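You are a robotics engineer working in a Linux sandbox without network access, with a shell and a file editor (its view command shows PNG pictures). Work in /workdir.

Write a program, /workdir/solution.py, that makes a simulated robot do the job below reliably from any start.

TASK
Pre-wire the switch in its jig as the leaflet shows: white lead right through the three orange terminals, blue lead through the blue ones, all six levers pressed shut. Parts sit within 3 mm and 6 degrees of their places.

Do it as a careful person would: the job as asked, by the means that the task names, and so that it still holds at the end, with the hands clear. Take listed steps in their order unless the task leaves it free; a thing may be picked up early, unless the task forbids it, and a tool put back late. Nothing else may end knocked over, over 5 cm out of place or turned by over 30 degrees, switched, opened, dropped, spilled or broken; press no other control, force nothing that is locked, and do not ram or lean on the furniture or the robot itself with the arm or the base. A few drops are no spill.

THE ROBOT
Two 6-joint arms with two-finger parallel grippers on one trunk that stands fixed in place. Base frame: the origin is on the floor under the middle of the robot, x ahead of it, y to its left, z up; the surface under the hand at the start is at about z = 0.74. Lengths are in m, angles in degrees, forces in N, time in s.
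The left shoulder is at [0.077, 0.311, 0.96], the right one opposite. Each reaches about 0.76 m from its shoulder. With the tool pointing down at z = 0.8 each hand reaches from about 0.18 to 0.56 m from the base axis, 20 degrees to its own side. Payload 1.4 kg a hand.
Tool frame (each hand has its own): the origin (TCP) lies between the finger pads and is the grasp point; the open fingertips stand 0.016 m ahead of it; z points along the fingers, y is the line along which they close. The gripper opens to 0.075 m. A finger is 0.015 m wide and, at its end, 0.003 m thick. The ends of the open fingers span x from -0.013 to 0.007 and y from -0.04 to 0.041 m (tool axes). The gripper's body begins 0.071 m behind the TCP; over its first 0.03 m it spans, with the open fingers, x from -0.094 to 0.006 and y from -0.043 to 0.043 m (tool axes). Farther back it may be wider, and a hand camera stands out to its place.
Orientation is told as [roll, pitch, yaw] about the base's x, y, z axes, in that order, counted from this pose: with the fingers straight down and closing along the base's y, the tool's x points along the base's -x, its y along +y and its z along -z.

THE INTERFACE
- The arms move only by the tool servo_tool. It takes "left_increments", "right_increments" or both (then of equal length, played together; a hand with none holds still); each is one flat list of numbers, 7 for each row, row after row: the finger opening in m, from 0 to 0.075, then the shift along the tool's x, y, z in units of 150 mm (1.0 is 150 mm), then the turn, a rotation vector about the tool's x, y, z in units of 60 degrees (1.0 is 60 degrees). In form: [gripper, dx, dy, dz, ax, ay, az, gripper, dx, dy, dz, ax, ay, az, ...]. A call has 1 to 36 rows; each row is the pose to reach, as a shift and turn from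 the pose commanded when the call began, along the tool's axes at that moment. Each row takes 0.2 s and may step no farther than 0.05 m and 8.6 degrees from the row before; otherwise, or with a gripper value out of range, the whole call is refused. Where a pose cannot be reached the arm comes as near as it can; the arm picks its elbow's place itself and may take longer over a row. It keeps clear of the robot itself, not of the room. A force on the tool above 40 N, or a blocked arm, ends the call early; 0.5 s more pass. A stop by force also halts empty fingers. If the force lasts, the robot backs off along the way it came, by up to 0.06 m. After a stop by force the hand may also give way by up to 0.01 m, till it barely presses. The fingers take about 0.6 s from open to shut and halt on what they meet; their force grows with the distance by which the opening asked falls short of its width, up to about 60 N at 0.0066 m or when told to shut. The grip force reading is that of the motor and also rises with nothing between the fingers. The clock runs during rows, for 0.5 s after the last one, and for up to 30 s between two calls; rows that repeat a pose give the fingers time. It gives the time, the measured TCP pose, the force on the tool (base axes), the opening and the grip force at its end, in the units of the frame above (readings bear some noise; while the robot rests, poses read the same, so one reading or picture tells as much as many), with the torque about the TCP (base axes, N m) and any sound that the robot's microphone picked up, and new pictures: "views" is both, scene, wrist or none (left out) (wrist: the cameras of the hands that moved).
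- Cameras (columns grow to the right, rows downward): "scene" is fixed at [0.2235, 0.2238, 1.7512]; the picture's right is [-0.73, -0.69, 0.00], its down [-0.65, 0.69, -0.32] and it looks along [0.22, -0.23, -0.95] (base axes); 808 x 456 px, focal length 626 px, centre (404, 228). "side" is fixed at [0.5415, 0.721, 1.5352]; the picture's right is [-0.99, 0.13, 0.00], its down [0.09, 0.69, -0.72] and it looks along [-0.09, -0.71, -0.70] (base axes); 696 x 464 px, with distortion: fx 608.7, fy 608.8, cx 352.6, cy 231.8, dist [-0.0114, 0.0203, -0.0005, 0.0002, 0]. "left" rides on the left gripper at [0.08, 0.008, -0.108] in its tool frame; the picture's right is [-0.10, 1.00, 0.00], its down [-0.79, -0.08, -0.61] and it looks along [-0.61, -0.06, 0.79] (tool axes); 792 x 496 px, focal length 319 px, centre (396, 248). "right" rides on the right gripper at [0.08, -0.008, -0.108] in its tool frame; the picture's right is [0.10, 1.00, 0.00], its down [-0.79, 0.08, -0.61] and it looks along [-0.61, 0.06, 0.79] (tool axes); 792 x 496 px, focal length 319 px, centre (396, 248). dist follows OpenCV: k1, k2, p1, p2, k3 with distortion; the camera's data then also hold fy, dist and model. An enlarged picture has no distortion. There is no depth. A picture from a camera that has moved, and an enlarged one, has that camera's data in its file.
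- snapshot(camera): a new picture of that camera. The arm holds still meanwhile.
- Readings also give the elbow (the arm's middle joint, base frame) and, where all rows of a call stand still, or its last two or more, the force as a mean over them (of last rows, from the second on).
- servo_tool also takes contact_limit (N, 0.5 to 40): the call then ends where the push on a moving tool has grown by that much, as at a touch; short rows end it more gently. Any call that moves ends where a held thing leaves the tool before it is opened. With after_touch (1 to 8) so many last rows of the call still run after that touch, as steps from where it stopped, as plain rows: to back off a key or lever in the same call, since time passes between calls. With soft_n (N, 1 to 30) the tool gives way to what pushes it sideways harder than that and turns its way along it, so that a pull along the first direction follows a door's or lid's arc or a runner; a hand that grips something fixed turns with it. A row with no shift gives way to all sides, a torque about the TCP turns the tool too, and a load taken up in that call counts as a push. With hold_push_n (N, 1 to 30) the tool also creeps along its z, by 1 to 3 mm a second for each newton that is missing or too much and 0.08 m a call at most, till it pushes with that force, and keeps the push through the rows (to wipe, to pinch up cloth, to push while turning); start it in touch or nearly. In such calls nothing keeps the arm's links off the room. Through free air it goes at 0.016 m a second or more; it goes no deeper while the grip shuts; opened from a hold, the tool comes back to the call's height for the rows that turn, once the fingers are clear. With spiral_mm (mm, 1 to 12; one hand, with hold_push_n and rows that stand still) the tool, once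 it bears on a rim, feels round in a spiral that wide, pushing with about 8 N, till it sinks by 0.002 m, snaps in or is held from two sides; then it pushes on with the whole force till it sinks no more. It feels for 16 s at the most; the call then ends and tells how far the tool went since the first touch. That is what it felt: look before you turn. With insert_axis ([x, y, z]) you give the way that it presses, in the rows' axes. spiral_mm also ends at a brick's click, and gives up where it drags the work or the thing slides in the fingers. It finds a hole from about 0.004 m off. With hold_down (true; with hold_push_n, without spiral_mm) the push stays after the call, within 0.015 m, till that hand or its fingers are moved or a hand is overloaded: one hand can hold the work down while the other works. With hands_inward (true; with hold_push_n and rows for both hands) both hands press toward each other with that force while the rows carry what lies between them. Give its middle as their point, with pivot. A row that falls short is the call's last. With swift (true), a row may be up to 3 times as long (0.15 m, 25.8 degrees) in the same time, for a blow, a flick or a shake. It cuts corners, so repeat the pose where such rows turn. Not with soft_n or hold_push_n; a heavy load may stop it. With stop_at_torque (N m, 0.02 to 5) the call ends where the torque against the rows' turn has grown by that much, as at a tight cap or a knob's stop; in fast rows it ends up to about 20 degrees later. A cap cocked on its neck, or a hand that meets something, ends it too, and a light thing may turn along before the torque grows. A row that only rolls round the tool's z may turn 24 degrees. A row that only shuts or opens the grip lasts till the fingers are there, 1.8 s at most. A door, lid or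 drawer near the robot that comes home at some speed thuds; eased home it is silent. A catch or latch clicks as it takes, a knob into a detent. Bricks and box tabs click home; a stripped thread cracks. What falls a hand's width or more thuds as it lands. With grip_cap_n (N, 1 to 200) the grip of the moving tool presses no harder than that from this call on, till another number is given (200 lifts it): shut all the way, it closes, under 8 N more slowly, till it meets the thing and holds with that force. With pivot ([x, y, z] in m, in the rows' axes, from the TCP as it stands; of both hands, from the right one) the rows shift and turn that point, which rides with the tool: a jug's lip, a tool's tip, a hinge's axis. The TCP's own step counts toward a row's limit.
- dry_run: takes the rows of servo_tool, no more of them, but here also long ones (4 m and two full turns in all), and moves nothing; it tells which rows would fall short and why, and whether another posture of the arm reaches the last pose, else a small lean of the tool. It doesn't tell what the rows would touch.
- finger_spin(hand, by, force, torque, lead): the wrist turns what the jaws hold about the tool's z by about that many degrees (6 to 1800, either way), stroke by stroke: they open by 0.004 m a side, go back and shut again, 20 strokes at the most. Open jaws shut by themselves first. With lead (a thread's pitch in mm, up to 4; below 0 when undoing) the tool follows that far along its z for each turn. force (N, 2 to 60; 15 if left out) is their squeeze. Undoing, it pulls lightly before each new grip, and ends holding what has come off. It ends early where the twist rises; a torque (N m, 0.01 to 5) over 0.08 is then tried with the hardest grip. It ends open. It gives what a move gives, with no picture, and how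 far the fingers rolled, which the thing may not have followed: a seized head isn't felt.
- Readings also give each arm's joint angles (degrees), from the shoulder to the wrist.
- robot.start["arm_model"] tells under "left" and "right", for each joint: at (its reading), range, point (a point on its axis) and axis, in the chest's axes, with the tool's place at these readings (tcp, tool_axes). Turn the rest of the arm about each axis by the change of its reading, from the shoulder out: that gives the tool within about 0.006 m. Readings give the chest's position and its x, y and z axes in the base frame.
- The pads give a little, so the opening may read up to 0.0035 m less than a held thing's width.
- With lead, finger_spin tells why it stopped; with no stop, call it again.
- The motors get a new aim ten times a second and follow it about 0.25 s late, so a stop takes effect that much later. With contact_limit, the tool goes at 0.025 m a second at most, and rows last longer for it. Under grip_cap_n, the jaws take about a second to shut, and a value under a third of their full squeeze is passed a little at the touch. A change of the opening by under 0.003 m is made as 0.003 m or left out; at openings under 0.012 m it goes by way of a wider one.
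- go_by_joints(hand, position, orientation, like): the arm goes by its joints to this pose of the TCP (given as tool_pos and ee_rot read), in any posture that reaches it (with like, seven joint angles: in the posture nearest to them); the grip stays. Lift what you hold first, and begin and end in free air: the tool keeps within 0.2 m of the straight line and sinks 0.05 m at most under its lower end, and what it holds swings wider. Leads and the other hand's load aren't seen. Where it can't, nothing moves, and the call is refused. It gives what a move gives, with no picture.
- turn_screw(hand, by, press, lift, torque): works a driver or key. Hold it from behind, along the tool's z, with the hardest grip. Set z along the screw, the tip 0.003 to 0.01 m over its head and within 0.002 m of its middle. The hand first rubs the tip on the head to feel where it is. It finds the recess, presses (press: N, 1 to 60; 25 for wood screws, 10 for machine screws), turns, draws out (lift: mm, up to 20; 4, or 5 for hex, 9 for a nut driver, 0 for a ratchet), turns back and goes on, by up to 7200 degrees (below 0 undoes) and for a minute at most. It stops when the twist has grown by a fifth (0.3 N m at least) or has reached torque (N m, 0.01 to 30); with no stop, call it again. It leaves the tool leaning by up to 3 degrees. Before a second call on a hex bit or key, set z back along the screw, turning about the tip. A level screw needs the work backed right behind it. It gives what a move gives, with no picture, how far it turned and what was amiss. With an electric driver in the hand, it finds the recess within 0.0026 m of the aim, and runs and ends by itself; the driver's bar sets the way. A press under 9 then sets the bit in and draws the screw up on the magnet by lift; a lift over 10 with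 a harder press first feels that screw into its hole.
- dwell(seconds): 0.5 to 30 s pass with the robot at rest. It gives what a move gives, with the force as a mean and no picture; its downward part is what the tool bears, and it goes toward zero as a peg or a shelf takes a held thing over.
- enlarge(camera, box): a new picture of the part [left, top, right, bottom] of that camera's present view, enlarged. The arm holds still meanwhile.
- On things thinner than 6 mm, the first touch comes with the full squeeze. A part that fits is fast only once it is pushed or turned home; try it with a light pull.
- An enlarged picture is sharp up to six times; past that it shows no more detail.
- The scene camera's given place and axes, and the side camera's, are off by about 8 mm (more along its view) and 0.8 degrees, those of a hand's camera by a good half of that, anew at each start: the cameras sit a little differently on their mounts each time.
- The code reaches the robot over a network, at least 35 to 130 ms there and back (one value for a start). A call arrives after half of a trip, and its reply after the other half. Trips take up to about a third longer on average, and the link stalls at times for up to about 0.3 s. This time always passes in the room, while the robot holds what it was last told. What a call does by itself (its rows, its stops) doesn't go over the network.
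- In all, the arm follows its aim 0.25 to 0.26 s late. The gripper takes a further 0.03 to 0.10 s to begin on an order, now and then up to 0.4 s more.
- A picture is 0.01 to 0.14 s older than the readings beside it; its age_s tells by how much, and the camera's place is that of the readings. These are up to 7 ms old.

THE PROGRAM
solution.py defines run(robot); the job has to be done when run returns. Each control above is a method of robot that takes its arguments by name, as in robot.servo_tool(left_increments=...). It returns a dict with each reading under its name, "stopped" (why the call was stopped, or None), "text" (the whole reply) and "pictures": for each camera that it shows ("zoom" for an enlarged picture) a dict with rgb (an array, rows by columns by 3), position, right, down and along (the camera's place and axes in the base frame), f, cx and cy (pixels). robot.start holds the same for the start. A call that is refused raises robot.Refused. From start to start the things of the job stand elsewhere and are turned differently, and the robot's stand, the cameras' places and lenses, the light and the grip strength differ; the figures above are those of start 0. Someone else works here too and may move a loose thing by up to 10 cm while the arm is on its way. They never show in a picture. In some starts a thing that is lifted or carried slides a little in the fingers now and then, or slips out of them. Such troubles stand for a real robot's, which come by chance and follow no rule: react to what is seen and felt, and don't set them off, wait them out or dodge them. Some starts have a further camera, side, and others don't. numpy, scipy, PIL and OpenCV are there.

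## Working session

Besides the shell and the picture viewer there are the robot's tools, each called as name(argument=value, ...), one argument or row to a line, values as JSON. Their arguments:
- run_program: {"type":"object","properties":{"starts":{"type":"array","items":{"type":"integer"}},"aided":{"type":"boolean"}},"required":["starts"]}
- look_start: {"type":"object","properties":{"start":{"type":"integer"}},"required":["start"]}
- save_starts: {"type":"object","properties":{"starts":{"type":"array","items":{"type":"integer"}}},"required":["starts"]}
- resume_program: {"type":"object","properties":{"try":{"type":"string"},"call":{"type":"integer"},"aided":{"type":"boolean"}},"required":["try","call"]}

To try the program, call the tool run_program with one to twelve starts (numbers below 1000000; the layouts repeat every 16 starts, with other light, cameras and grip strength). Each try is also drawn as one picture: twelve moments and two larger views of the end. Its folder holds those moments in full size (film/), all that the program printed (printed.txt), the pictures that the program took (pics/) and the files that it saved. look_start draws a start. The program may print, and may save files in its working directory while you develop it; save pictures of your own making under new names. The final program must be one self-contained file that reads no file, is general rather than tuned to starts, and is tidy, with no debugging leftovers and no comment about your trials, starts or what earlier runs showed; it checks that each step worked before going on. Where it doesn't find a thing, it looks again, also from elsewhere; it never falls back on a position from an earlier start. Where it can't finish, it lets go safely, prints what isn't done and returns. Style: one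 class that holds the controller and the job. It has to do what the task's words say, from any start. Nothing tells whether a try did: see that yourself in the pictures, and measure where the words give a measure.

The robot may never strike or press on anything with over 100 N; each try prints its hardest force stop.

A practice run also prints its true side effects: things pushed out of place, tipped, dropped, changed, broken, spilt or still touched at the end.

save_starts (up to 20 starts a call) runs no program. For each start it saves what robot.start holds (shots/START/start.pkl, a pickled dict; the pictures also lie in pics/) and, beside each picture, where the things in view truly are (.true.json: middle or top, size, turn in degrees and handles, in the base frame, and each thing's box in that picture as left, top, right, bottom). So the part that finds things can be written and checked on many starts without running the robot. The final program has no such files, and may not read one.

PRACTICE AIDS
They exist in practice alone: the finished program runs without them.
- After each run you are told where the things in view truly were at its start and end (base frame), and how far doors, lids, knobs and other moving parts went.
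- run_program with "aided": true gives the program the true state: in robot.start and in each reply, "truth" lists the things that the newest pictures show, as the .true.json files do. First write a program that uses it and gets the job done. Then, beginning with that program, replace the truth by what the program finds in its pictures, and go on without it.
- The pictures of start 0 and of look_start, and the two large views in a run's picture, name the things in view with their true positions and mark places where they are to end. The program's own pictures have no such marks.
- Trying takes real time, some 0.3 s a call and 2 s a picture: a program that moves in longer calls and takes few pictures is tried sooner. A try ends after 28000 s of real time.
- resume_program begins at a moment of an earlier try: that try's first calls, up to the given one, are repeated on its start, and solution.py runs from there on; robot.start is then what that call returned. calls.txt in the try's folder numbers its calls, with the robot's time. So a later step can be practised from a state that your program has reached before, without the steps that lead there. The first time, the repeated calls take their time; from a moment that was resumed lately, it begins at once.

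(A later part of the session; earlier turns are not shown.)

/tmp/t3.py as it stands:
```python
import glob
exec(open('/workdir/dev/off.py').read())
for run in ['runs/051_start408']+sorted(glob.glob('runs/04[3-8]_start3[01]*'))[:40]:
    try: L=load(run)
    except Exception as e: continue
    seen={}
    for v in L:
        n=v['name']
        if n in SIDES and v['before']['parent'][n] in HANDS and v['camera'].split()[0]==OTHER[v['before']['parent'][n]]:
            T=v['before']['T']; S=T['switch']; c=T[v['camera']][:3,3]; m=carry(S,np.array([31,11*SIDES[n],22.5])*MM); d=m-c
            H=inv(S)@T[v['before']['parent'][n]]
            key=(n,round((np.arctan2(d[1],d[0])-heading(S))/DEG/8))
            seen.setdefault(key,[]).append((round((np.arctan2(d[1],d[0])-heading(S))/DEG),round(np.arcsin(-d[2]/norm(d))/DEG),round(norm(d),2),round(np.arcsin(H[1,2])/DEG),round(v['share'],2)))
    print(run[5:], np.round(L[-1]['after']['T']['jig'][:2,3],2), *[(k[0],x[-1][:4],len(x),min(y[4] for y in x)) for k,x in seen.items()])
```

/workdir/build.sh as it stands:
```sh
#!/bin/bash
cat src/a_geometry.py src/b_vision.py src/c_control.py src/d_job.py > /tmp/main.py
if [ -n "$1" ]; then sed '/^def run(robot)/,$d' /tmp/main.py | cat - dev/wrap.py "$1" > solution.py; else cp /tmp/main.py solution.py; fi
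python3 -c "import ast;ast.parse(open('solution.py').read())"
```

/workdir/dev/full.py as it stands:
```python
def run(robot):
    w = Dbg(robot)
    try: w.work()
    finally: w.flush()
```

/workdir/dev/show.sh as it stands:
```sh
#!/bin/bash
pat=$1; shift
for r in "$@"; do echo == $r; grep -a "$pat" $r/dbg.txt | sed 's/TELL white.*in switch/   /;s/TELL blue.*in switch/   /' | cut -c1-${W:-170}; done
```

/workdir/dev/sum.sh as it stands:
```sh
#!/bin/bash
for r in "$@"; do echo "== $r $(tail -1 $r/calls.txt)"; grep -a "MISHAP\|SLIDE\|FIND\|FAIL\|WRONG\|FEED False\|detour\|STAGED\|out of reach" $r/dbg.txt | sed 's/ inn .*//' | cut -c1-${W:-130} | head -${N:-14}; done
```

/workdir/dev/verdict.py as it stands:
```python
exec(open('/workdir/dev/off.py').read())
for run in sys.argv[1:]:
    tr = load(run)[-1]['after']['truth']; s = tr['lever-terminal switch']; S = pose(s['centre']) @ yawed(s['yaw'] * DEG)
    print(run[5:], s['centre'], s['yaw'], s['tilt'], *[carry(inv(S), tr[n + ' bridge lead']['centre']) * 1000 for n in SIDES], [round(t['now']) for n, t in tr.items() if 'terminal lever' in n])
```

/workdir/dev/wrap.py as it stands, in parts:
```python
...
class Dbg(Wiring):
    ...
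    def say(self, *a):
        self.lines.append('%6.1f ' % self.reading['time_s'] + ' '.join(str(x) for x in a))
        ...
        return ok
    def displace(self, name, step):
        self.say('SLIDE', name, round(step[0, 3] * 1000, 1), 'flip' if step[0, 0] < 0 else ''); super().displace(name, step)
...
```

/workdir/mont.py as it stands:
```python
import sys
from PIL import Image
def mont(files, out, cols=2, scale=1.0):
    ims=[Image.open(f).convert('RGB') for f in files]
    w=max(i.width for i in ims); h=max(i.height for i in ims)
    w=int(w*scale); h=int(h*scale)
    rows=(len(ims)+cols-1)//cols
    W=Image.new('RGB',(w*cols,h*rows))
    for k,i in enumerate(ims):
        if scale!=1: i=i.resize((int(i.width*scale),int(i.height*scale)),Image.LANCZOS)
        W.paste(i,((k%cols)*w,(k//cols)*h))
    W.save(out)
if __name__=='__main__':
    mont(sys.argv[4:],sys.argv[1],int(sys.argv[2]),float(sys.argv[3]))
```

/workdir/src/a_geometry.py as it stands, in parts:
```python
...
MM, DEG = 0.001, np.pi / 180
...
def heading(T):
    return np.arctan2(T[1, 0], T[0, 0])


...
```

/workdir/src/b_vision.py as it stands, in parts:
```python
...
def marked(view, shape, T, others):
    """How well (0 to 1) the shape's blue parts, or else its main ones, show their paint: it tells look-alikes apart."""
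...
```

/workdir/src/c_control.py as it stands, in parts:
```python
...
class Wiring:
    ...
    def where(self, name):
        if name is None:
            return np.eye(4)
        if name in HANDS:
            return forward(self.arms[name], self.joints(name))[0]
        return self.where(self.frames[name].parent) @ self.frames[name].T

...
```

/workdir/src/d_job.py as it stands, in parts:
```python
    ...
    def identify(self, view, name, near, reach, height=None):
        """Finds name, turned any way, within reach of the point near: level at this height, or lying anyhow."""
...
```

run_program(
  starts=[402,408,5],
  aided=true,
)

```text
start 402: the program ran to its end; ended at 338 s after 199 calls; force stops 0; side effects: none; picture: runs/053_start402/film.png
truly, at the start (base frame, m): lever-terminal switch middle [0.438, 0.061, 0.754], turned 129.0 degrees; white bridge lead middle [0.452, -0.29, 0.765], turned -90.0 degrees; blue bridge lead middle [0.408, -0.29, 0.765], turned -90.0 degrees; grey bell push module middle [0.42, 0.29, 0.757], turned -90.0 degrees; white socket module middle [0.42, 0.235, 0.757], turned -90.0 degrees; red pigtail middle [0.511, 0.284, 0.788], turned -90.0 degrees; brown pigtail middle [0.512, 0.252, 0.788], turned -90.0 degrees; cream switch module middle [0.42, 0.18, 0.757], turned -90.0 degrees; blue pigtail middle [0.547, 0.283, 0.788], turned -90.0 degrees; white pigtail middle [0.512, 0.218, 0.788], turned -90.0 degrees; green pigtail middle [0.547, 0.25, 0.788], turned -90.0 degrees; white face plate middle [0.44, 0.605, 0.757], turned -90.0 degrees; black pigtail middle [0.548, 0.218, 0.788], turned -90.0 degrees; yellow pigtail middle [0.548, 0.186, 0.788], turned -90.0 degrees; first blue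 terminal lever middle [0.433, 0.082, 0.776], turned to 60.0 degrees (shut 0.0, open 60.0); first orange terminal lever middle [0.418, 0.071, 0.776], turned to 60.0 degrees (shut 0.0, open 60.0)
truly, at the end (base frame, m): lever-terminal switch middle [0.438, 0.061, 0.754], turned 129.0 degrees; white bridge lead middle [0.356, 0.002, 0.742], turned 132.0 degrees; blue bridge lead middle [0.408, -0.29, 0.765], turned -90.0 degrees; first orange terminal lever middle [0.418, 0.071, 0.776], turned to 60.0 degrees (shut 0.0, open 60.0); second orange terminal lever middle [0.431, 0.055, 0.776], turned to 60.0 degrees (shut 0.0, open 60.0); third orange terminal lever middle [0.443, 0.04, 0.776], turned to 60.0 degrees (shut 0.0, open 60.0); first blue terminal lever middle [0.433, 0.082, 0.776], turned to 60.0 degrees (shut 0.0, open 60.0); second blue terminal lever middle [0.445, 0.067, 0.776], turned to 60.0 degrees (shut 0.0, open 60.0); third blue terminal lever middle [0.458, 0.052, 0.776], turned to 60.0 degrees (shut 0.0, open 60.0); cream switch module middle [0.42, 0.18, 0.757], turned -90.0 degrees; white socket module middle [0.42, 0.235, 0.757], turned -90.0 degrees; grey bell push module middle [0.42, 0.29, 0.757], turned -90.0 degrees; green pigtail middle [0.547, 0.25, 0.788], turned -90.0 degrees; white face plate middle [0.44, 0.605, 0.757], turned -90.0 degrees; red pigtail middle [0.511, 0.284, 0.788], turned -90.0 degrees; blue pigtail middle [0.547, 0.283, 0.788], turned -90.0 degrees
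truly, parts that move: first blue terminal lever turns from 0 (shut) to 60 (open) degrees: 60 at the start, 60 to 60 on the way, 60 at the end; first orange terminal lever turns from 0 (shut) to 60 (open) degrees: 60 at the start, 60 to 60 on the way, 60 at the end; third orange terminal lever turns from 0 (shut) to 60 (open) degrees: 60 at the start, 60 to 60 on the way, 60 at the end; second orange terminal lever turns from 0 (shut) to 60 (open) degrees: 60 at the start, 60 to 60 on the way, 60 at the end; third blue terminal lever turns from 0 (shut) to 60 (open) degrees: 60 at the start, 60 to 60 on the way, 60 at the end; second blue terminal lever turns from 0 (shut) to 60 (open) degrees: 60 at the start, 60 to 60 on the way, 60 at the end
Mishap: the left hand fell short
Mishap: the white did not come between the fingers

start 408: the program ran to its end; ended at 283 s after 160 calls; force stops 0; side effects: none; picture: runs/053_start408/film.png
truly, at the start (base frame, m): lever-terminal switch middle [0.496, 0.293, 0.754], turned 73.0 degrees; white bridge lead middle [0.502, -0.09, 0.765], turned -90.0 degrees; blue bridge lead middle [0.458, -0.09, 0.765], turned -90.0 degrees; grey bell push module middle [0.47, 0.49, 0.757], turned -90.0 degrees; white socket module middle [0.47, 0.435, 0.757], turned -90.0 degrees; cream switch module middle [0.47, 0.38, 0.757], turned -90.0 degrees; first orange terminal lever middle [0.493, 0.315, 0.776], turned to 60.0 degrees (shut 0.0, open 60.0); second orange terminal lever middle [0.487, 0.296, 0.776], turned to 60.0 degrees (shut 0.0, open 60.0); red pigtail middle [0.561, 0.484, 0.788], turned -90.0 degrees; brown pigtail middle [0.561, 0.453, 0.788], turned -90.0 degrees; third orange terminal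 lever middle [0.481, 0.277, 0.776], turned to 60.0 degrees (shut 0.0, open 60.0); white pigtail middle [0.562, 0.418, 0.788], turned -90.0 degrees; first blue terminal lever middle [0.511, 0.309, 0.776], turned to 60.0 degrees (shut 0.0, open 60.0); second blue terminal lever middle [0.505, 0.291, 0.776], turned to 60.0 degrees (shut 0.0, open 60.0); third blue terminal lever middle [0.499, 0.272, 0.776], turned to 60.0 degrees (shut 0.0, open 60.0); blue pigtail middle [0.597, 0.484, 0.788], turned -90.0 degrees
truly, at the end (base frame, m): lever-terminal switch middle [0.496, 0.293, 0.754], turned 73.0 degrees; white bridge lead middle [0.362, 0.002, 0.742], turned -45.0 degrees; blue bridge lead middle [0.458, -0.09, 0.765], turned -90.0 degrees; third orange terminal lever middle [0.481, 0.277, 0.776], turned to 60.0 degrees (shut 0.0, open 60.0); third blue terminal lever middle [0.499, 0.272, 0.776], turned to 60.0 degrees (shut 0.0, open 60.0); second orange terminal lever middle [0.487, 0.296, 0.776], turned to 60.0 degrees (shut 0.0, open 60.0); second blue terminal lever middle [0.505, 0.291, 0.776], turned to 60.0 degrees (shut 0.0, open 60.0); first orange terminal lever middle [0.493, 0.315, 0.776], turned to 60.0 degrees (shut 0.0, open 60.0); first blue terminal lever middle [0.511, 0.309, 0.776], turned to 60.0 degrees (shut 0.0, open 60.0); cream switch module middle [0.47, 0.38, 0.757], turned -90.0 degrees
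truly, parts that move: first orange terminal lever turns from 0 (shut) to 60 (open) degrees: 60 at the start, 60 to 60 on the way, 60 at the end; second orange terminal lever turns from 0 (shut) to 60 (open) degrees: 60 at the start, 60 to 60 on the way, 60 at the end; third orange terminal lever turns from 0 (shut) to 60 (open) degrees: 60 at the start, 60 to 60 on the way, 60 at the end; first blue terminal lever turns from 0 (shut) to 60 (open) degrees: 60 at the start, 60 to 60 on the way, 60 at the end; second blue terminal lever turns from 0 (shut) to 60 (open) degrees: 60 at the start, 60 to 60 on the way, 60 at the end; third blue terminal lever turns from 0 (shut) to 60 (open) degrees: 60 at the start, 60 to 60 on the way, 60 at the end

start 5: the program ran to its end; ended at 270 s after 160 calls; force stops 0; side effects: none; picture: runs/053_start5/film.png
truly, at the start (base frame, m): lever-terminal switch middle [0.423, 0.184, 0.754], turned 98.0 degrees; white bridge lead middle [0.452, -0.19, 0.765], turned -90.0 degrees; blue bridge lead middle [0.408, -0.19, 0.765], turned -90.0 degrees; third orange terminal lever middle [0.416, 0.163, 0.776], turned to 60.0 degrees (shut 0.0, open 60.0); second orange terminal lever middle [0.414, 0.183, 0.776], turned to 60.0 degrees (shut 0.0, open 60.0); third blue terminal lever middle [0.435, 0.166, 0.776], turned to 60.0 degrees (shut 0.0, open 60.0); first orange terminal lever middle [0.411, 0.202, 0.776], turned to 60.0 degrees (shut 0.0, open 60.0); second blue terminal lever middle [0.432, 0.185, 0.776], turned to 60.0 degrees (shut 0.0, open 60.0); first blue terminal lever middle [0.43, 0.205, 0.776], turned to 60.0 degrees (shut 0.0, open 60.0); cream switch module middle [0.42, 0.28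, 0.757], turned -90.0 degrees; triple switch leaflet middle [0.65, -0.135, 0.873], turned -90.0 degrees; white socket module middle [0.42, 0.335, 0.757], turned -90.0 degrees; white pigtail middle [0.512, 0.318, 0.788], turned -90.0 degrees; yellow pigtail middle [0.548, 0.286, 0.788], turned -90.0 degrees; black pigtail middle [0.548, 0.318, 0.788], turned -90.0 degrees; brown pigtail middle [0.512, 0.352, 0.788], turned -90.0 degrees
truly, at the end (base frame, m): lever-terminal switch middle [0.423, 0.184, 0.754], turned 98.0 degrees; white bridge lead middle [0.317, 0.003, 0.742], turned 44.0 degrees; blue bridge lead middle [0.408, -0.19, 0.765], turned -90.0 degrees; third orange terminal lever middle [0.416, 0.163, 0.776], turned to 60.0 degrees (shut 0.0, open 60.0); third blue terminal lever middle [0.435, 0.166, 0.776], turned to 60.0 degrees (shut 0.0, open 60.0); second orange terminal lever middle [0.414, 0.183, 0.776], turned to 60.0 degrees (shut 0.0, open 60.0); second blue terminal lever middle [0.432, 0.185, 0.776], turned to 60.0 degrees (shut 0.0, open 60.0); first orange terminal lever middle [0.411, 0.202, 0.776], turned to 60.0 degrees (shut 0.0, open 60.0); first blue terminal lever middle [0.43, 0.205, 0.776], turned to 60.0 degrees (shut 0.0, open 60.0); cream switch module middle [0.42, 0.28, 0.757], turned -90.0 degrees; white socket module middle [0.42, 0.335, 0.757], turned -90.0 degrees; triple switch leaflet middle [0.65, -0.135, 0.873], turned -90.0 degrees; yellow pigtail middle [0.548, 0.286, 0.788], turned -90.0 degrees; white pigtail middle [0.512, 0.318, 0.788], turned -90.0 degrees; black pigtail middle [0.548, 0.318, 0.788], turned -90.0 degrees; brown pigtail middle [0.512, 0.352, 0.788], turned -90.0 degrees
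truly, parts that move: third orange terminal lever turns from 0 (shut) to 60 (open) degrees: 60 at the start, 60 to 60 on the way, 60 at the end; second orange terminal lever turns from 0 (shut) to 60 (open) degrees: 60 at the start, 60 to 60 on the way, 60 at the end; third blue terminal lever turns from 0 (shut) to 60 (open) degrees: 60 at the start, 60 to 60 on the way, 60 at the end; first orange terminal lever turns from 0 (shut) to 60 (open) degrees: 60 at the start, 60 to 60 on the way, 60 at the end; second blue terminal lever turns from 0 (shut) to 60 (open) degrees: 60 at the start, 60 to 60 on the way, 60 at the end; first blue terminal lever turns from 0 (shut) to 60 (open) degrees: 60 at the start, 60 to 60 on the way, 60 at the end
```

```bash
cd /workdir && W=200 dev/show.sh "TRY\|GRIP\|MISHAP\|SKIP\|REPLY\|FIND\|FAIL\|SLIDE" runs/053_*
```

```text
== runs/053_start402
  30.1 SKIP
  30.1 TRY right roll 15 lean 0 hold 33
  48.0 GRIP right 0.003 0.0021 tip z 22.2 F [-1.0, 0.2, 0.4]
  68.0 v25 right camera jig FAIL share 0.00 n 0 inn [-0.  0.  0.  0.  0.  0.] sig [5.53 4.18 4.4  0.66 0.75 0.58] chi 0.0
  74.6 TRY right roll -15 lean 0 hold 43
  91.6 GRIP right 0.0032 0.0021 tip z 1.2 F [-1.4, -1.2, 9.6]
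 102.6 v33 right camera jig FAIL share 0.00 n 0 inn [-0.  0. -0.  0.  0.  0.] sig [4.   2.86 4.1  0.63 0.68 0.58] chi 0.0
 109.2 TRY left roll 15 lean 20 hold 33
 126.7 GRIP left 0.003 0.0021 tip z -0.3 F [0.3, -0.5, 7.9]
 131.6 REPLY ["left hand out of reach, approached as far as the arm can: row 10 (row 10: the arm would meet the robot's body; short by 0.006 m and 0.0 degrees)"]
 131.6 MISHAP the left hand fell short
 145.6 SLIDE white 4.5 
 153.3 TRY left roll 0 lean 20 hold 43
 173.9 GRIP left 0.0124 0.0021 tip z -0.4 F [-1.6, 0.1, 7.3]
 193.7 TRY left roll 0 lean 0 hold 18
 214.7 GRIP left 0.0136 0.0021 tip z -2.2 F [1.9, -1.5, 9.3]
 234.1 TRY right roll 15 lean 0 hold 43
 248.4 GRIP right 0.0021 0.0021 tip z -0.3 F [0.4, -1.6, 9.7]
 261.9 v65 right camera jig FAIL share 0.00 n 0 inn [-0.  0.  0.  0.  0.  0.] sig [4.57 3.39 4.38 0.64 0.71 0.65] chi 0.0
 267.0 TRY right roll -15 lean 0 hold 33
 282.5 GRIP right -0.002 -0.002 tip z 1.2 F [-1.2, 1.9, 9.4]
 282.5 MISHAP the white did not come between the fingers
 289.5 FIND white [0.32 0.   0.74]
 289.5 v75 scene camera white FAIL share 0.00 n 0 inn [0. 0. 0. 0. 0. 0.] sig [3.24 0.53 5.97 0.15 1.51 1.51] chi 0.0
 289.5 v75 scene camera white FAIL share 0.00 n 0 inn [0. 0. 0. 0. 0. 0.] sig [3.2  0.53 5.97 0.15 1.51 1.51] chi 0.0
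 289.5 v75 scene camera white FAIL share 0.00 n 0 inn [ 0.  0. -0.  0.  0.  0.] sig [3.17 0.53 5.97 0.15 1.51 1.51] chi 0.0
 311.1 TRY right roll 15 lean 20 hold 43
 326.2 GRIP right 0.0023 0.0023 tip z 1.8 F [-0.8, -1.1, 9.8]
 338.0 v84 right camera jig FAIL share 0.00 n 0 inn [0. 0. 0. 0. 0. 0.] sig [3.7  3.32 3.22 0.63 0.6  0.56] chi 0.0
== runs/053_start408
  35.3 SKIP
  35.3 SKIP
  35.3 SKIP
  35.3 TRY right roll 15 lean 20 hold 18
  63.4 GRIP right 0.0028 0.0016 tip z 20.7 F [0.2, -0.5, 0.0]
  77.5 SLIDE white -4.0 
  82.3 TRY left roll 0 lean 20 hold 18
 101.7 GRIP left 0.0032 0.002 tip z 1.1 F [0.1, 0.2, 7.6]
 123.4 TRY left roll 0 lean 0 hold 43
 146.1 GRIP left 0.0104 0.002 tip z -0.8 F [-0.9, 1.2, 7.4]
 163.6 v49 left camera jig FAIL share 0.00 n 0 inn [-0.  0.  0.  0.  0.  0.] sig [5.22 3.58 4.43 0.64 0.76 0.63] chi 0.0
 170.2 TRY left roll 15 lean 0 hold 18
 189.3 GRIP left 0.0028 0.002 tip z -0.8 F [-0.2, -2.4, 7.7]
 209.3 TRY left roll -15 lean 0 hold 18
 228.1 GRIP left 0.0032 0.002 tip z -0.4 F [-1.3, 1.4, 7.9]
 242.0 v65 left camera jig FAIL share 0.00 n 0 inn [0. 0. 0. 0. 0. 0.] sig [4.6  3.17 3.77 0.59 0.62 0.58] chi 0.0
 248.6 TRY left roll 15 lean 20 hold 33
 268.3 GRIP left 0.0032 0.002 tip z -0.2 F [-1.5, 0.9, 10.5]
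 282.4 SLIDE white 4.5 
== runs/053_start5
  35.9 SKIP
  35.9 SKIP
  35.9 SKIP
  35.9 TRY right roll 15 lean 20 hold 18
  57.7 GRIP right 0.0029 0.002 tip z 21.9 F [-0.4, -0.2, 1.0]
  74.6 TRY left roll 0 lean 20 hold 33
  84.3 SLIDE white 3.5 
  97.7 GRIP left 0.0121 0.002 tip z -0.3 F [-0.3, -1.5, 7.9]
 119.0 TRY left roll 0 lean 0 hold 18
 140.2 GRIP left 0.0136 0.002 tip z -0.8 F [0.0, -0.2, 7.9]
 157.9 TRY left roll 15 lean 0 hold 18
 175.4 GRIP left 0.0027 0.002 tip z 0.1 F [1.7, -1.5, 9.5]
 192.7 TRY left roll -15 lean 0 hold 18
 209.7 GRIP left 0.0029 0.002 tip z -0.3 F [0.2, 1.1, 8.7]
 234.0 TRY left roll 15 lean 20 hold 43
 252.1 GRIP left 0.0031 0.002 tip z 1.6 F [-1.3, 1.4, 10.1]
```

```bash
cd /workdir && python3 - <<'E'
p='dev/wrap.py'; s=open(p).read()
s=s.replace("    def displace(self, name, step):","""    def identify(self, view, name, near, *a):
        g = globals(); plain = g['fit']; got = []
        def spy(v, shape, T, others, *b):
            f = plain(v, shape, T, others, *b); got.append((round(float(f.share), 2), round(float(marked(v, shape, f.T, others)), 2))); return f
        g['fit'] = spy
        try: ok = super().identify(view, name, near, *a)
        finally: g['fit'] = plain
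        self.say('IDENT', name, ok, near[:2], got[:8], ok and round(heading(self.where(name)) / DEG)); return ok
    def displace(self, name, step):""")
open(p,'w').write(s)
E
./build.sh dev/full.py
```

```text
(no output)
```

run_program(
  starts=[402,408,424,308,310,303],
  aided=true,
)

```text
start 402: the program ran to its end; ended at 504 s after 305 calls; force stops 0; side effects: none; picture: runs/054_start402/film.png
truly, at the start (base frame, m): lever-terminal switch middle [0.438, 0.061, 0.754], turned 129.0 degrees; white bridge lead middle [0.452, -0.29, 0.765], turned -90.0 degrees; blue bridge lead middle [0.408, -0.29, 0.765], turned -90.0 degrees; grey bell push module middle [0.42, 0.29, 0.757], turned -90.0 degrees; white socket module middle [0.42, 0.235, 0.757], turned -90.0 degrees; red pigtail middle [0.511, 0.284, 0.788], turned -90.0 degrees; brown pigtail middle [0.512, 0.252, 0.788], turned -90.0 degrees; cream switch module middle [0.42, 0.18, 0.757], turned -90.0 degrees; blue pigtail middle [0.547, 0.283, 0.788], turned -90.0 degrees; white pigtail middle [0.512, 0.218, 0.788], turned -90.0 degrees; green pigtail middle [0.547, 0.25, 0.788], turned -90.0 degrees; white face plate middle [0.44, 0.605, 0.757], turned -90.0 degrees; black pigtail middle [0.548, 0.218, 0.788], turned -90.0 degrees; yellow pigtail middle [0.548, 0.186, 0.788], turned -90.0 degrees; first blue terminal lever middle [0.433, 0.082, 0.776], turned to 60.0 degrees (shut 0.0, open 60.0); first orange terminal lever middle [0.418, 0.071, 0.776], turned to 60.0 degrees (shut 0.0, open 60.0)
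truly, at the end (base frame, m): lever-terminal switch middle [0.476, -0.101, 0.772], turned -90.0 degrees; white bridge lead middle [0.487, -0.131, 0.781], turned -89.0 degrees; blue bridge lead middle [0.465, -0.131, 0.781], turned -90.0 degrees; grey bell push module middle [0.42, 0.29, 0.757], turned -90.0 degrees; first blue terminal lever middle [0.462, -0.12, 0.787], turned to 0.0 degrees (shut 0.0, open 60.0); white face plate middle [0.44, 0.605, 0.757], turned -90.0 degrees; second blue terminal lever middle [0.462, -0.101, 0.787], turned to 0.0 degrees (shut 0.0, open 60.0); first orange terminal lever middle [0.489, -0.12, 0.787], turned to -0.0 degrees (shut 0.0, open 60.0); third blue terminal lever middle [0.462, -0.081, 0.787], turned to 0.0 degrees (shut 0.0, open 60.0); white socket module middle [0.42, 0.235, 0.757], turned -90.0 degrees; second orange terminal lever middle [0.489, -0.101, 0.787], turned to -0.0 degrees (shut 0.0, open 60.0); third orange terminal lever middle [0.489, -0.081, 0.787], turned to -0.0 degrees (shut 0.0, open 60.0); red pigtail middle [0.511, 0.284, 0.788], turned -90.0 degrees; brown pigtail middle [0.512, 0.252, 0.788], turned -90.0 degrees; cream switch module middle [0.42, 0.18, 0.757], turned -90.0 degrees; blue pigtail middle [0.547, 0.283, 0.788], turned -90.0 degrees
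truly, parts that move: first blue terminal lever turns from 0 (shut) to 60 (open) degrees: 60 at the start, 0 to 60 on the way, 0 at the end; first orange terminal lever turns from 0 (shut) to 60 (open) degrees: 60 at the start, 0 to 60 on the way, -0 at the end; third orange terminal lever turns from 0 (shut) to 60 (open) degrees: 60 at the start, 0 to 60 on the way, -0 at the end; second orange terminal lever turns from 0 (shut) to 60 (open) degrees: 60 at the start, 0 to 60 on the way, -0 at the end; third blue terminal lever turns from 0 (shut) to 60 (open) degrees: 60 at the start, 0 to 60 on the way, 0 at the end; second blue terminal lever turns from 0 (shut) to 60 (open) degrees: 60 at the start, 0 to 60 on the way, 0 at the end

start 408: the program ran to its end; ended at 424 s after 251 calls; force stops 0; side effects: none; picture: runs/054_start408/film.png
truly, at the start (base frame, m): lever-terminal switch middle [0.496, 0.293, 0.754], turned 73.0 degrees; white bridge lead middle [0.502, -0.09, 0.765], turned -90.0 degrees; blue bridge lead middle [0.458, -0.09, 0.765], turned -90.0 degrees; grey bell push module middle [0.47, 0.49, 0.757], turned -90.0 degrees; white socket module middle [0.47, 0.435, 0.757], turned -90.0 degrees; cream switch module middle [0.47, 0.38, 0.757], turned -90.0 degrees; first orange terminal lever middle [0.493, 0.315, 0.776], turned to 60.0 degrees (shut 0.0, open 60.0); second orange terminal lever middle [0.487, 0.296, 0.776], turned to 60.0 degrees (shut 0.0, open 60.0); red pigtail middle [0.561, 0.484, 0.788], turned -90.0 degrees; brown pigtail middle [0.561, 0.453, 0.788], turned -90.0 degrees; third orange terminal lever middle [0.481, 0.277, 0.776], turned to 60.0 degrees (shut 0.0, open 60.0); white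 pigtail middle [0.562, 0.418, 0.788], turned -90.0 degrees; first blue terminal lever middle [0.511, 0.309, 0.776], turned to 60.0 degrees (shut 0.0, open 60.0); second blue terminal lever middle [0.505, 0.291, 0.776], turned to 60.0 degrees (shut 0.0, open 60.0); third blue terminal lever middle [0.499, 0.272, 0.776], turned to 60.0 degrees (shut 0.0, open 60.0); blue pigtail middle [0.597, 0.484, 0.788], turned -90.0 degrees
truly, at the end (base frame, m): lever-terminal switch middle [0.525, 0.101, 0.772], turned -90.0 degrees; white bridge lead middle [0.536, 0.07, 0.781], turned -91.0 degrees; blue bridge lead middle [0.514, 0.07, 0.781], turned -91.0 degrees; white socket module middle [0.47, 0.435, 0.757], turned -90.0 degrees; grey bell push module middle [0.47, 0.49, 0.757], turned -90.0 degrees; cream switch module middle [0.47, 0.38, 0.757], turned -90.0 degrees; brown pigtail middle [0.561, 0.453, 0.788], turned -90.0 degrees; red pigtail middle [0.561, 0.484, 0.788], turned -90.0 degrees; white pigtail middle [0.562, 0.418, 0.788], turned -90.0 degrees; green pigtail middle [0.597, 0.45, 0.788], turned -90.0 degrees; blue pigtail middle [0.597, 0.484, 0.788], turned -90.0 degrees; black pigtail middle [0.598, 0.418, 0.788], turned -90.0 degrees; yellow pigtail middle [0.598, 0.386, 0.788], turned -90.0 degrees
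truly, parts that move: first orange terminal lever turns from 0 (shut) to 60 (open) degrees: 60 at the start, 0 to 60 on the way, -0 at the end; second orange terminal lever turns from 0 (shut) to 60 (open) degrees: 60 at the start, 0 to 60 on the way, -0 at the end; third orange terminal lever turns from 0 (shut) to 60 (open) degrees: 60 at the start, 0 to 60 on the way, 0 at the end; first blue terminal lever turns from 0 (shut) to 60 (open) degrees: 60 at the start, 0 to 60 on the way, 0 at the end; second blue terminal lever turns from 0 (shut) to 60 (open) degrees: 60 at the start, 0 to 60 on the way, 0 at the end; third blue terminal lever turns from 0 (shut) to 60 (open) degrees: 60 at the start, 0.1 to 60 on the way, 0.1 at the end

start 424: the program ran to its end; ended at 377 s after 230 calls; force stops 0; side effects: none; picture: runs/054_start424/film.png
truly, at the start (base frame, m): lever-terminal switch middle [0.496, 0.293, 0.754], turned 73.0 degrees; white bridge lead middle [0.502, -0.09, 0.765], turned -90.0 degrees; blue bridge lead middle [0.458, -0.09, 0.765], turned -90.0 degrees; third orange terminal lever middle [0.482, 0.277, 0.776], turned to 60.0 degrees (shut 0.0, open 60.0); third blue terminal lever middle [0.5, 0.272, 0.776], turned to 60.0 degrees (shut 0.0, open 60.0); second orange terminal lever middle [0.487, 0.296, 0.776], turned to 60.0 degrees (shut 0.0, open 60.0); second blue terminal lever middle [0.505, 0.29, 0.776], turned to 60.0 degrees (shut 0.0, open 60.0); first orange terminal lever middle [0.493, 0.315, 0.776], turned to 60.0 degrees (shut 0.0, open 60.0); first blue terminal lever middle [0.511, 0.309, 0.776], turned to 60.0 degrees (shut 0.0, open 60.0); cream switch module middle [0.47, 0.38, 0.757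], turned -90.0 degrees; white socket module middle [0.47, 0.435, 0.757], turned -90.0 degrees; white pigtail middle [0.562, 0.418, 0.788], turned -90.0 degrees; yellow pigtail middle [0.598, 0.386, 0.788], turned -90.0 degrees; black pigtail middle [0.598, 0.418, 0.788], turned -90.0 degrees; brown pigtail middle [0.562, 0.452, 0.788], turned -90.0 degrees; grey bell push module middle [0.47, 0.49, 0.757], turned -90.0 degrees
truly, at the end (base frame, m): lever-terminal switch middle [0.525, 0.1, 0.772], turned -90.0 degrees; white bridge lead middle [0.536, 0.07, 0.781], turned -91.0 degrees; blue bridge lead middle [0.514, 0.07, 0.781], turned -91.0 degrees; white socket module middle [0.47, 0.435, 0.757], turned -90.0 degrees; grey bell push module middle [0.47, 0.49, 0.757], turned -90.0 degrees; cream switch module middle [0.47, 0.38, 0.757], turned -90.0 degrees; brown pigtail middle [0.562, 0.452, 0.788], turned -90.0 degrees; red pigtail middle [0.561, 0.484, 0.788], turned -90.0 degrees; white pigtail middle [0.562, 0.418, 0.788], turned -90.0 degrees; green pigtail middle [0.597, 0.45, 0.788], turned -90.0 degrees; blue pigtail middle [0.597, 0.483, 0.788], turned -90.0 degrees; black pigtail middle [0.598, 0.418, 0.788], turned -90.0 degrees; yellow pigtail middle [0.598, 0.386, 0.788], turned -90.0 degrees
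truly, parts that move: third orange terminal lever turns from 0 (shut) to 60 (open) degrees: 60 at the start, 0 to 60 on the way, 0 at the end; third blue terminal lever turns from 0 (shut) to 60 (open) degrees: 60 at the start, 0 to 60 on the way, 0 at the end; second orange terminal lever turns from 0 (shut) to 60 (open) degrees: 60 at the start, 0 to 60 on the way, -0 at the end; second blue terminal lever turns from 0 (shut) to 60 (open) degrees: 60 at the start, 0 to 60 on the way, 0 at the end; first orange terminal lever turns from 0 (shut) to 60 (open) degrees: 60 at the start, 0 to 60 on the way, -0 at the end; first blue terminal lever turns from 0 (shut) to 60 (open) degrees: 60 at the start, 0 to 60 on the way, 0 at the end

start 308: the program ran to its end; ended at 381 s after 241 calls; force stops 0; side effects: none; picture: runs/054_start308/film.png
truly, at the start (base frame, m): lever-terminal switch middle [0.504, 0.208, 0.754], turned -54.0 degrees; white bridge lead middle [0.502, -0.14, 0.765], turned -90.0 degrees; blue bridge lead middle [0.458, -0.14, 0.765], turned -90.0 degrees; grey bell push module middle [0.47, 0.44, 0.757], turned -90.0 degrees; white socket module middle [0.47, 0.385, 0.757], turned -90.0 degrees; cream switch module middle [0.47, 0.33, 0.757], turned -90.0 degrees; red pigtail middle [0.561, 0.434, 0.788], turned -90.0 degrees; brown pigtail middle [0.562, 0.402, 0.788], turned -90.0 degrees; white pigtail middle [0.562, 0.368, 0.788], turned -90.0 degrees; blue pigtail middle [0.597, 0.433, 0.788], turned -90.0 degrees; third blue terminal lever middle [0.485, 0.218, 0.776], turned to 60.0 degrees (shut 0.0, open 60.0); third orange terminal lever middle [0.5, 0.229, 0.776], turned to 60.0 degrees (shut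 0.0, open 60.0); green pigtail middle [0.597, 0.4, 0.788], turned -90.0 degrees; black pigtail middle [0.598, 0.368, 0.788], turned -90.0 degrees; second blue terminal lever middle [0.496, 0.202, 0.776], turned to 60.0 degrees (shut 0.0, open 60.0); second orange terminal lever middle [0.511, 0.213, 0.776], turned to 60.0 degrees (shut 0.0, open 60.0)
truly, at the end (base frame, m): lever-terminal switch middle [0.524, 0.051, 0.772], turned -90.0 degrees; white bridge lead middle [0.535, 0.02, 0.781], turned -91.0 degrees; blue bridge lead middle [0.513, 0.02, 0.781], turned -91.0 degrees; grey bell push module middle [0.47, 0.44, 0.757], turned -90.0 degrees; white socket module middle [0.47, 0.385, 0.757], turned -90.0 degrees; cream switch module middle [0.47, 0.33, 0.757], turned -90.0 degrees; red pigtail middle [0.561, 0.434, 0.788], turned -90.0 degrees; brown pigtail middle [0.562, 0.402, 0.788], turned -90.0 degrees; white pigtail middle [0.562, 0.368, 0.788], turned -90.0 degrees; blue pigtail middle [0.597, 0.433, 0.788], turned -90.0 degrees; green pigtail middle [0.597, 0.4, 0.788], turned -90.0 degrees; black pigtail middle [0.598, 0.368, 0.788], turned -90.0 degrees; yellow pigtail middle [0.598, 0.336, 0.788], turned -90.0 degrees; first blue terminal lever middle [0.511, 0.031, 0.787], turned to 0.0 degrees (shut 0.0, open 60.0); white face plate middle [0.49, 0.755, 0.757], turned -90.0 degrees; second blue terminal lever middle [0.511, 0.051, 0.787], turned to 0.0 degrees (shut 0.0, open 60.0)
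truly, parts that move: third blue terminal lever turns from 0 (shut) to 60 (open) degrees: 60 at the start, 0 to 60 on the way, 0.4 at the end; third orange terminal lever turns from 0 (shut) to 60 (open) degrees: 60 at the start, 0 to 60 on the way, 0 at the end; second blue terminal lever turns from 0 (shut) to 60 (open) degrees: 60 at the start, 0 to 60 on the way, 0 at the end; second orange terminal lever turns from 0 (shut) to 60 (open) degrees: 60 at the start, 0 to 60 on the way, -0 at the end; first blue terminal lever turns from 0 (shut) to 60 (open) degrees: 60 at the start, 0 to 60 on the way, 0 at the end; first orange terminal lever turns from 0 (shut) to 60 (open) degrees: 60 at the start, 0 to 60 on the way, -0 at the end

start 310: the program ran to its end; ended at 489 s after 294 calls; force stops 0; side effects: none; picture: runs/054_start310/film.png
truly, at the start (base frame, m): lever-terminal switch middle [0.568, 0.193, 0.754], turned 163.0 degrees; white bridge lead middle [0.502, -0.19, 0.765], turned -90.0 degrees; blue bridge lead middle [0.458, -0.19, 0.765], turned -90.0 degrees; grey bell push module middle [0.47, 0.39, 0.757], turned -90.0 degrees; white socket module middle [0.47, 0.335, 0.757], turned -90.0 degrees; cream switch module middle [0.47, 0.28, 0.757], turned -90.0 degrees; red pigtail middle [0.561, 0.384, 0.788], turned -90.0 degrees; brown pigtail middle [0.562, 0.352, 0.788], turned -90.0 degrees; white pigtail middle [0.562, 0.318, 0.788], turned -90.0 degrees; blue pigtail middle [0.597, 0.383, 0.788], turned -90.0 degrees; green pigtail middle [0.597, 0.35, 0.788], turned -90.0 degrees; black pigtail middle [0.598, 0.318, 0.788], turned -90.0 degrees; yellow pigtail middle [0.598, 0.286, 0.788], turned -90.0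 degrees; white face plate middle [0.49, 0.705, 0.757], turned -90.0 degrees; first blue terminal lever middle [0.552, 0.207, 0.776], turned to 60.0 degrees (shut 0.0, open 60.0); first orange terminal lever middle [0.546, 0.189, 0.776], turned to 60.0 degrees (shut 0.0, open 60.0)
truly, at the end (base frame, m): lever-terminal switch middle [0.524, 0.001, 0.772], turned -90.0 degrees; white bridge lead middle [0.535, -0.03, 0.781], turned -91.0 degrees; blue bridge lead middle [0.513, -0.03, 0.781], turned -91.0 degrees; grey bell push module middle [0.47, 0.39, 0.757], turned -90.0 degrees; white socket module middle [0.47, 0.335, 0.757], turned -90.0 degrees; cream switch module middle [0.47, 0.28, 0.757], turned -90.0 degrees; red pigtail middle [0.561, 0.384, 0.788], turned -90.0 degrees; brown pigtail middle [0.562, 0.352, 0.788], turned -90.0 degrees; white pigtail middle [0.562, 0.318, 0.788], turned -90.0 degrees; blue pigtail middle [0.597, 0.383, 0.788], turned -90.0 degrees; first blue terminal lever middle [0.511, -0.019, 0.787], turned to 0.0 degrees (shut 0.0, open 60.0); green pigtail middle [0.597, 0.35, 0.788], turned -90.0 degrees; white face plate middle [0.49, 0.705, 0.757], turned -90.0 degrees; black pigtail middle [0.598, 0.318, 0.788], turned -90.0 degrees; second blue terminal lever middle [0.511, 0.001, 0.787], turned to 0.0 degrees (shut 0.0, open 60.0); first orange terminal lever middle [0.538, -0.019, 0.787], turned to -0.0 degrees (shut 0.0, open 60.0)
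truly, parts that move: first blue terminal lever turns from 0 (shut) to 60 (open) degrees: 60 at the start, 0 to 60 on the way, 0 at the end; first orange terminal lever turns from 0 (shut) to 60 (open) degrees: 60 at the start, 0 to 60 on the way, -0 at the end; second orange terminal lever turns from 0 (shut) to 60 (open) degrees: 60 at the start, 0 to 60 on the way, -0 at the end; third orange terminal lever turns from 0 (shut) to 60 (open) degrees: 60 at the start, 0 to 60 on the way, 0 at the end; second blue terminal lever turns from 0 (shut) to 60 (open) degrees: 60 at the start, 0 to 60 on the way, 0 at the end; third blue terminal lever turns from 0 (shut) to 60 (open) degrees: 60 at the start, 0 to 60 on the way, 0.3 at the end
Mishap: stopped in row 5 (left hand): the held thing left the tool; the commanded pose is now the measured one

start 303: the program ran to its end; ended at 376 s after 234 calls; force stops 0; side effects: none; picture: runs/054_start303/film.png
truly, at the start (base frame, m): lever-terminal switch middle [0.505, 0.174, 0.754], turned -124.0 degrees; white bridge lead middle [0.502, -0.19, 0.765], turned -90.0 degrees; blue bridge lead middle [0.458, -0.19, 0.765], turned -90.0 degrees; grey bell push module middle [0.47, 0.39, 0.757], turned -90.0 degrees; white socket module middle [0.47, 0.335, 0.757], turned -90.0 degrees; cream switch module middle [0.47, 0.28, 0.757], turned -90.0 degrees; red pigtail middle [0.561, 0.384, 0.788], turned -90.0 degrees; brown pigtail middle [0.562, 0.353, 0.788], turned -90.0 degrees; white pigtail middle [0.562, 0.318, 0.788], turned -90.0 degrees; blue pigtail middle [0.597, 0.384, 0.788], turned -90.0 degrees; green pigtail middle [0.597, 0.35, 0.788], turned -90.0 degrees; black pigtail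 middle [0.598, 0.318, 0.788], turned -90.0 degrees; third blue terminal lever middle [0.508, 0.195, 0.776], turned to 60.0 degrees (shut 0.0, open 60.0); second blue terminal lever middle [0.497, 0.179, 0.776], turned to 60.0 degrees (shut 0.0, open 60.0); first blue terminal lever middle [0.486, 0.163, 0.776], turned to 60.0 degrees (shut 0.0, open 60.0); yellow pigtail middle [0.598, 0.286, 0.788], turned -90.0 degrees
truly, at the end (base frame, m): lever-terminal switch middle [0.525, 0.001, 0.772], turned -91.0 degrees; white bridge lead middle [0.535, -0.03, 0.781], turned -91.0 degrees; blue bridge lead middle [0.513, -0.03, 0.781], turned -91.0 degrees; grey bell push module middle [0.47, 0.39, 0.757], turned -90.0 degrees; white socket module middle [0.47, 0.335, 0.757], turned -90.0 degrees; cream switch module middle [0.47, 0.28, 0.757], turned -90.0 degrees; red pigtail middle [0.561, 0.384, 0.788], turned -90.0 degrees; brown pigtail middle [0.562, 0.353, 0.788], turned -90.0 degrees; white pigtail middle [0.562, 0.318, 0.788], turned -90.0 degrees; blue pigtail middle [0.597, 0.384, 0.788], turned -90.0 degrees; green pigtail middle [0.597, 0.35, 0.788], turned -90.0 degrees; white face plate middle [0.49, 0.705, 0.757], turned -90.0 degrees; first blue terminal lever middle [0.511, -0.019, 0.787], turned to 0.0 degrees (shut 0.0, open 60.0); black pigtail middle [0.598, 0.318, 0.788], turned -90.0 degrees; yellow pigtail middle [0.598, 0.286, 0.788], turned -90.0 degrees; second blue terminal lever middle [0.511, 0.001, 0.787], turned to 0.1 degrees (shut 0.0, open 60.0)
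truly, parts that move: third blue terminal lever turns from 0 (shut) to 60 (open) degrees: 60 at the start, 0 to 60 on the way, 0 at the end; second blue terminal lever turns from 0 (shut) to 60 (open) degrees: 60 at the start, 0 to 60 on the way, 0.1 at the end; first blue terminal lever turns from 0 (shut) to 60 (open) degrees: 60 at the start, 0 to 60 on the way, 0 at the end; first orange terminal lever turns from 0 (shut) to 60 (open) degrees: 60 at the start, 0 to 60 on the way, -0 at the end; second orange terminal lever turns from 0 (shut) to 60 (open) degrees: 60 at the start, 0 to 60 on the way, -0 at the end; third orange terminal lever turns from 0 (shut) to 60 (open) degrees: 60 at the start, 0 to 60 on the way, -0 at the end
```

```bash
cd /workdir; ls runs | tail -7; dev/sum.sh runs/054_*; W=170 dev/show.sh "IDENT \(jig\|rack\)" runs/054_*
```

```text
053_start5
054_start303
054_start308
054_start310
054_start402
054_start408
054_start424
== runs/054_start303 234 375.9 s snapshot
== runs/054_start308 241 380.9 s snapshot
== runs/054_start310 294 488.8 s snapshot
   8.0 v5 scene camera rack FAIL share 0.35 n 142
  33.0 ROUTE switch left detour 7.5 took 3.5
  98.8 MISHAP stopped in row 5 (left hand): the held thing left the tool; the commanded pose is now the measured one
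 107.0 FIND switch [ 0.36 -0.    0.85]
== runs/054_start402 305 504.4 s snapshot
  31.1 ROUTE switch left detour 5.0 took 1.9
  56.8 v18 left camera jig FAIL share 0.28 n 44
== runs/054_start408 251 424.3 s snapshot
 125.2 FEED False (0, 0.3) from [-2.86 -0.06  0.56] to [-9.43 -0.14 -3.3 ]
== runs/054_start424 230 377.1 s snapshot
== runs/054_start303
   8.8 IDENT jig True [0.54 0.01] [(0.9, 1.0), (0.15, 1.0), (0.79, 0.0), (0.08, 0.0), (0.99, 1.0)] -89
   8.8 IDENT rack False [0.59 0.34] [(0.31, 0.91), (0.18, 0.89), (0.31, 0.92), (0.16, 0.48)] False
   8.8 IDENT rack True [ 0.5  -0.19] [(0.98, 0.72), (0.33, 0.91), (0.65, 0.91), (0.35, 0.51), (0.98, 0.73)] -90
== runs/054_start308
   6.5 IDENT jig True [0.52 0.04] [(0.96, 1.0), (0.14, 1.0), (0.83, 0.0), (0.08, 0.0), (0.96, 1.0)] -90
   6.5 IDENT rack False [0.58 0.36] [(0.29, 0.92), (0.16, 0.96), (0.28, 0.9), (0.17, 0.9)] False
   6.5 IDENT rack True [ 0.48 -0.15] [(0.96, 0.92), (0.35, 0.81), (0.75, 0.94), (0.37, 0.95), (0.96, 0.92)] -90
== runs/054_start310
   8.0 IDENT jig True [ 0.53 -0.01] [(0.92, 1.0), (0.16, 1.0), (0.77, 0.0), (0.08, 0.0), (0.98, 1.0)] -90
   8.0 IDENT rack False [0.59 0.33] [(0.51, 0.85), (0.33, 0.45), (0.51, 0.84), (0.36, 0.83), (0.35, 0.77), (0.34, 0.69)] False
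   8.0 IDENT rack True [ 0.47 -0.2 ] [(0.94, 0.81), (0.3, 0.92), (0.62, 0.93), (0.33, 0.5), (0.93, 0.82)] -90
== runs/054_start402
   6.1 IDENT jig True [ 0.51 -0.12] [(0.87, 1.0), (0.15, 0.38), (0.78, 0.0), (0.08, 0.0), (0.97, 1.0)] -90
   6.1 IDENT rack False [0.56 0.22] [(0.13, 0.81), (0.16, 0.44), (0.12, 0.83), (0.17, 0.5)] False
   6.1 IDENT rack True [ 0.45 -0.32] [(0.97, 0.7), (0.4, 0.93), (0.63, 0.92), (0.35, 0.52), (0.98, 0.7)] -90
== runs/054_start408
   9.3 IDENT jig True [0.55 0.08] [(1.0, 1.0), (0.18, 1.0), (0.87, 0.0), (0.06, 0.0), (1.0, 1.0)] -90
   9.3 IDENT rack False [0.6  0.41] [(0.49, 0.81), (0.34, 0.83), (0.49, 0.76), (0.34, 0.61)] False
   9.3 IDENT rack True [ 0.49 -0.11] [(0.96, 0.89), (0.29, 0.88), (0.68, 0.89), (0.33, 0.47), (0.96, 0.89)] -90
== runs/054_start424
  10.8 IDENT jig True [0.52 0.1 ] [(0.99, 1.0), (0.15, 0.56), (0.86, 0.0), (0.08, 0.0), (0.99, 1.0)] -89
  10.8 IDENT rack True [ 0.47 -0.09] [(0.96, 0.78), (0.37, 0.91), (0.66, 0.92), (0.36, 0.89), (0.93, 0.74)] -90
```

```bash
cd /workdir && sed -i "s#^for run in .*#for run in sorted(glob.glob('runs/054_*')):#" /tmp/t3.py && python3 /tmp/t3.py 2>&1 | sed 's/np.float64//g' | cut -c1-220; python3 dev/verdict.py runs/054_*
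```

```text
054_start303 [0.53 0.  ] ('white', (70, 32, (0.46), 20), 7, (0.48)) ('blue', (70, 32, (0.46), 10), 7, (0.5))
054_start308 [0.52 0.04] ('white', (70, 32, (0.46), 20), 7, (0.37)) ('blue', (70, 32, (0.46), 20), 9, (0.48))
054_start310 [ 0.52 -0.  ] ('white', (70, 32, (0.46), 20), 7, (0.37)) ('blue', (70, 32, (0.46), 10), 7, (0.46))
054_start402 [ 0.48 -0.1 ] ('white', (70, 22, (0.38), -1), 7, (0.7)) ('blue', (70, 32, (0.46), 0), 7, (0.75))
054_start408 [0.53 0.1 ] ('white', (70, 22, (0.46), 30), 9, (0.55)) ('blue', (70, 22, (0.46), 30), 7, (0.79))
054_start424 [0.52 0.1 ] ('white', (70, 22, (0.42), 30), 8, (0.65)) ('blue', (70, 22, (0.42), 30), 6, (0.8))
054_start303 [0.525, 0.001, 0.772] -91.0 0 [30.82 10.54  9.  ] [ 31.2  -11.46   9.  ] [0, 0, 0, 0, 0, 0]
054_start308 [0.524, 0.051, 0.772] -90.0 0 [31. 11.  9.] [ 31. -11.   9.] [0, 0, 0, 0, 0, 0]
054_start310 [0.524, 0.001, 0.772] -90.0 0 [31. 11.  9.] [ 31. -11.   9.] [0, 0, 0, 0, 0, 0]
054_start402 [0.476, -0.101, 0.772] -90.0 0 [30. 11.  9.] [ 30. -11.   9.] [0, 0, 0, 0, 0, 0]
054_start408 [0.525, 0.101, 0.772] -90.0 0 [31. 11.  9.] [ 31. -11.   9.] [0, 0, 0, 0, 0, 0]
054_start424 [0.525, 0.1, 0.772] -90.0 0 [30. 11.  9.] [ 30. -11.   9.] [0, 0, 0, 0, 0, 0]
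```

```bash
cd /workdir && grep -a "left camera white\|TIP" runs/054_start308/dbg.txt | sed 's/ inn .*//' | head -18; grep -a "left camera blue\|TIP" runs/054_start310/dbg.txt | sed 's/ inn .*//' | tail -22 | head -16
```

```text
 100.8 v28 left camera white OK share 0.70 n 145
 100.8 TIP [-29.98  -3.47  14.31] in switch: est [115.38   7.98  37.3 ] true [116.   8.  37.]
 105.2 v30 left camera white OK share 0.66 n 126
 105.2 TIP [-2.86 -0.25  1.97] in switch: est [88.26 10.65 24.42] true [90. 10. 25.]
 110.0 v32 left camera white OK share 0.71 n 137
 110.0 TIP [-2.67  0.8   0.06] in switch: est [88.07 11.64 22.75] true [89. 11. 23.]
 112.3 v34 left camera white OK share 0.66 n 111
 112.3 TIP [10.71 -0.51  0.78] in switch: est [74.69 10.27 23.41] true [76. 11. 23.]
 114.9 v36 left camera white OK share 0.45 n 56
 114.9 TIP [29.93  0.58 -0.13] in switch: est [55.47 11.29 22.37] true [56. 11. 22.]
 117.6 v38 left camera white OK share 0.57 n 51
 117.6 TIP [45.18  0.46  1.57] in switch: est [40.21 11.75 23.54] true [41. 11. 23.]
 120.2 v40 left camera white OK share 0.37 n 28
 120.2 TIP [55.1   0.41  0.77] in switch: est [30.29 11.28 24.28] true [31. 11. 24.]
 125.3 v41 left camera white OK share 0.66 n 76
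 143.5 v46 left camera white OK share 0.89 n 107
 170.2 v49 left camera white OK share 0.91 n 114
 201.4 v52 left camera white OK share 0.70 n 86
 209.6 TIP [45.83 -0.3   0.6 ] in switch: est [39.56 10.63 23.15] true [40. 10. 24.]
 212.3 TIP [55.17  0.85 -1.12] in switch: est [30.21 11.23 22.74] true [31. 10. 23.]
 341.3 v83 left camera blue OK share 0.96 n 203
 341.3 TIP [-28.9   -4.    22.28] in switch: est [114.29 -14.51  44.64] true [114. -14.  45.]
 345.6 v85 left camera blue OK share 0.88 n 199
 345.6 TIP [-3.2  -0.41  1.89] in switch: est [ 88.6  -11.41  24.22] true [ 89. -11.  25.]
 350.1 v87 left camera blue OK share 0.94 n 194
 350.1 TIP [-3.26 -0.03 -0.09] in switch: est [ 88.66 -11.    22.3 ] true [ 88. -10.  23.]
 352.8 v89 left camera blue OK share 0.88 n 156
 352.8 TIP [12.28 -0.44  0.2 ] in switch: est [ 73.12 -11.34  22.78] true [ 74. -11.  23.]
 355.2 v91 left camera blue OK share 0.87 n 129
 355.2 TIP [29.41  0.15  0.38] in switch: est [ 55.99 -10.58  22.69] true [ 56. -11.  23.]
 357.6 v93 left camera blue OK share 0.88 n 109
 357.6 TIP [44.84 -0.29  0.79] in switch: est [ 40.56 -10.94  23.29] true [ 41. -11.  23.]
 360.0 v95 left camera blue OK share 0.46 n 83
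 360.0 TIP [55.4  -0.09  0.07] in switch: est [ 29.99 -11.23  23.66] true [ 31. -12.  24.]
```

```bash
cd /workdir && python3 mont.py /tmp/m.png 2 1.0 runs/054_start308/v030.jpg runs/054_start308/v036.jpg runs/054_start308/v040.jpg runs/054_start310/v095.jpg
```

```text
(no output)
```

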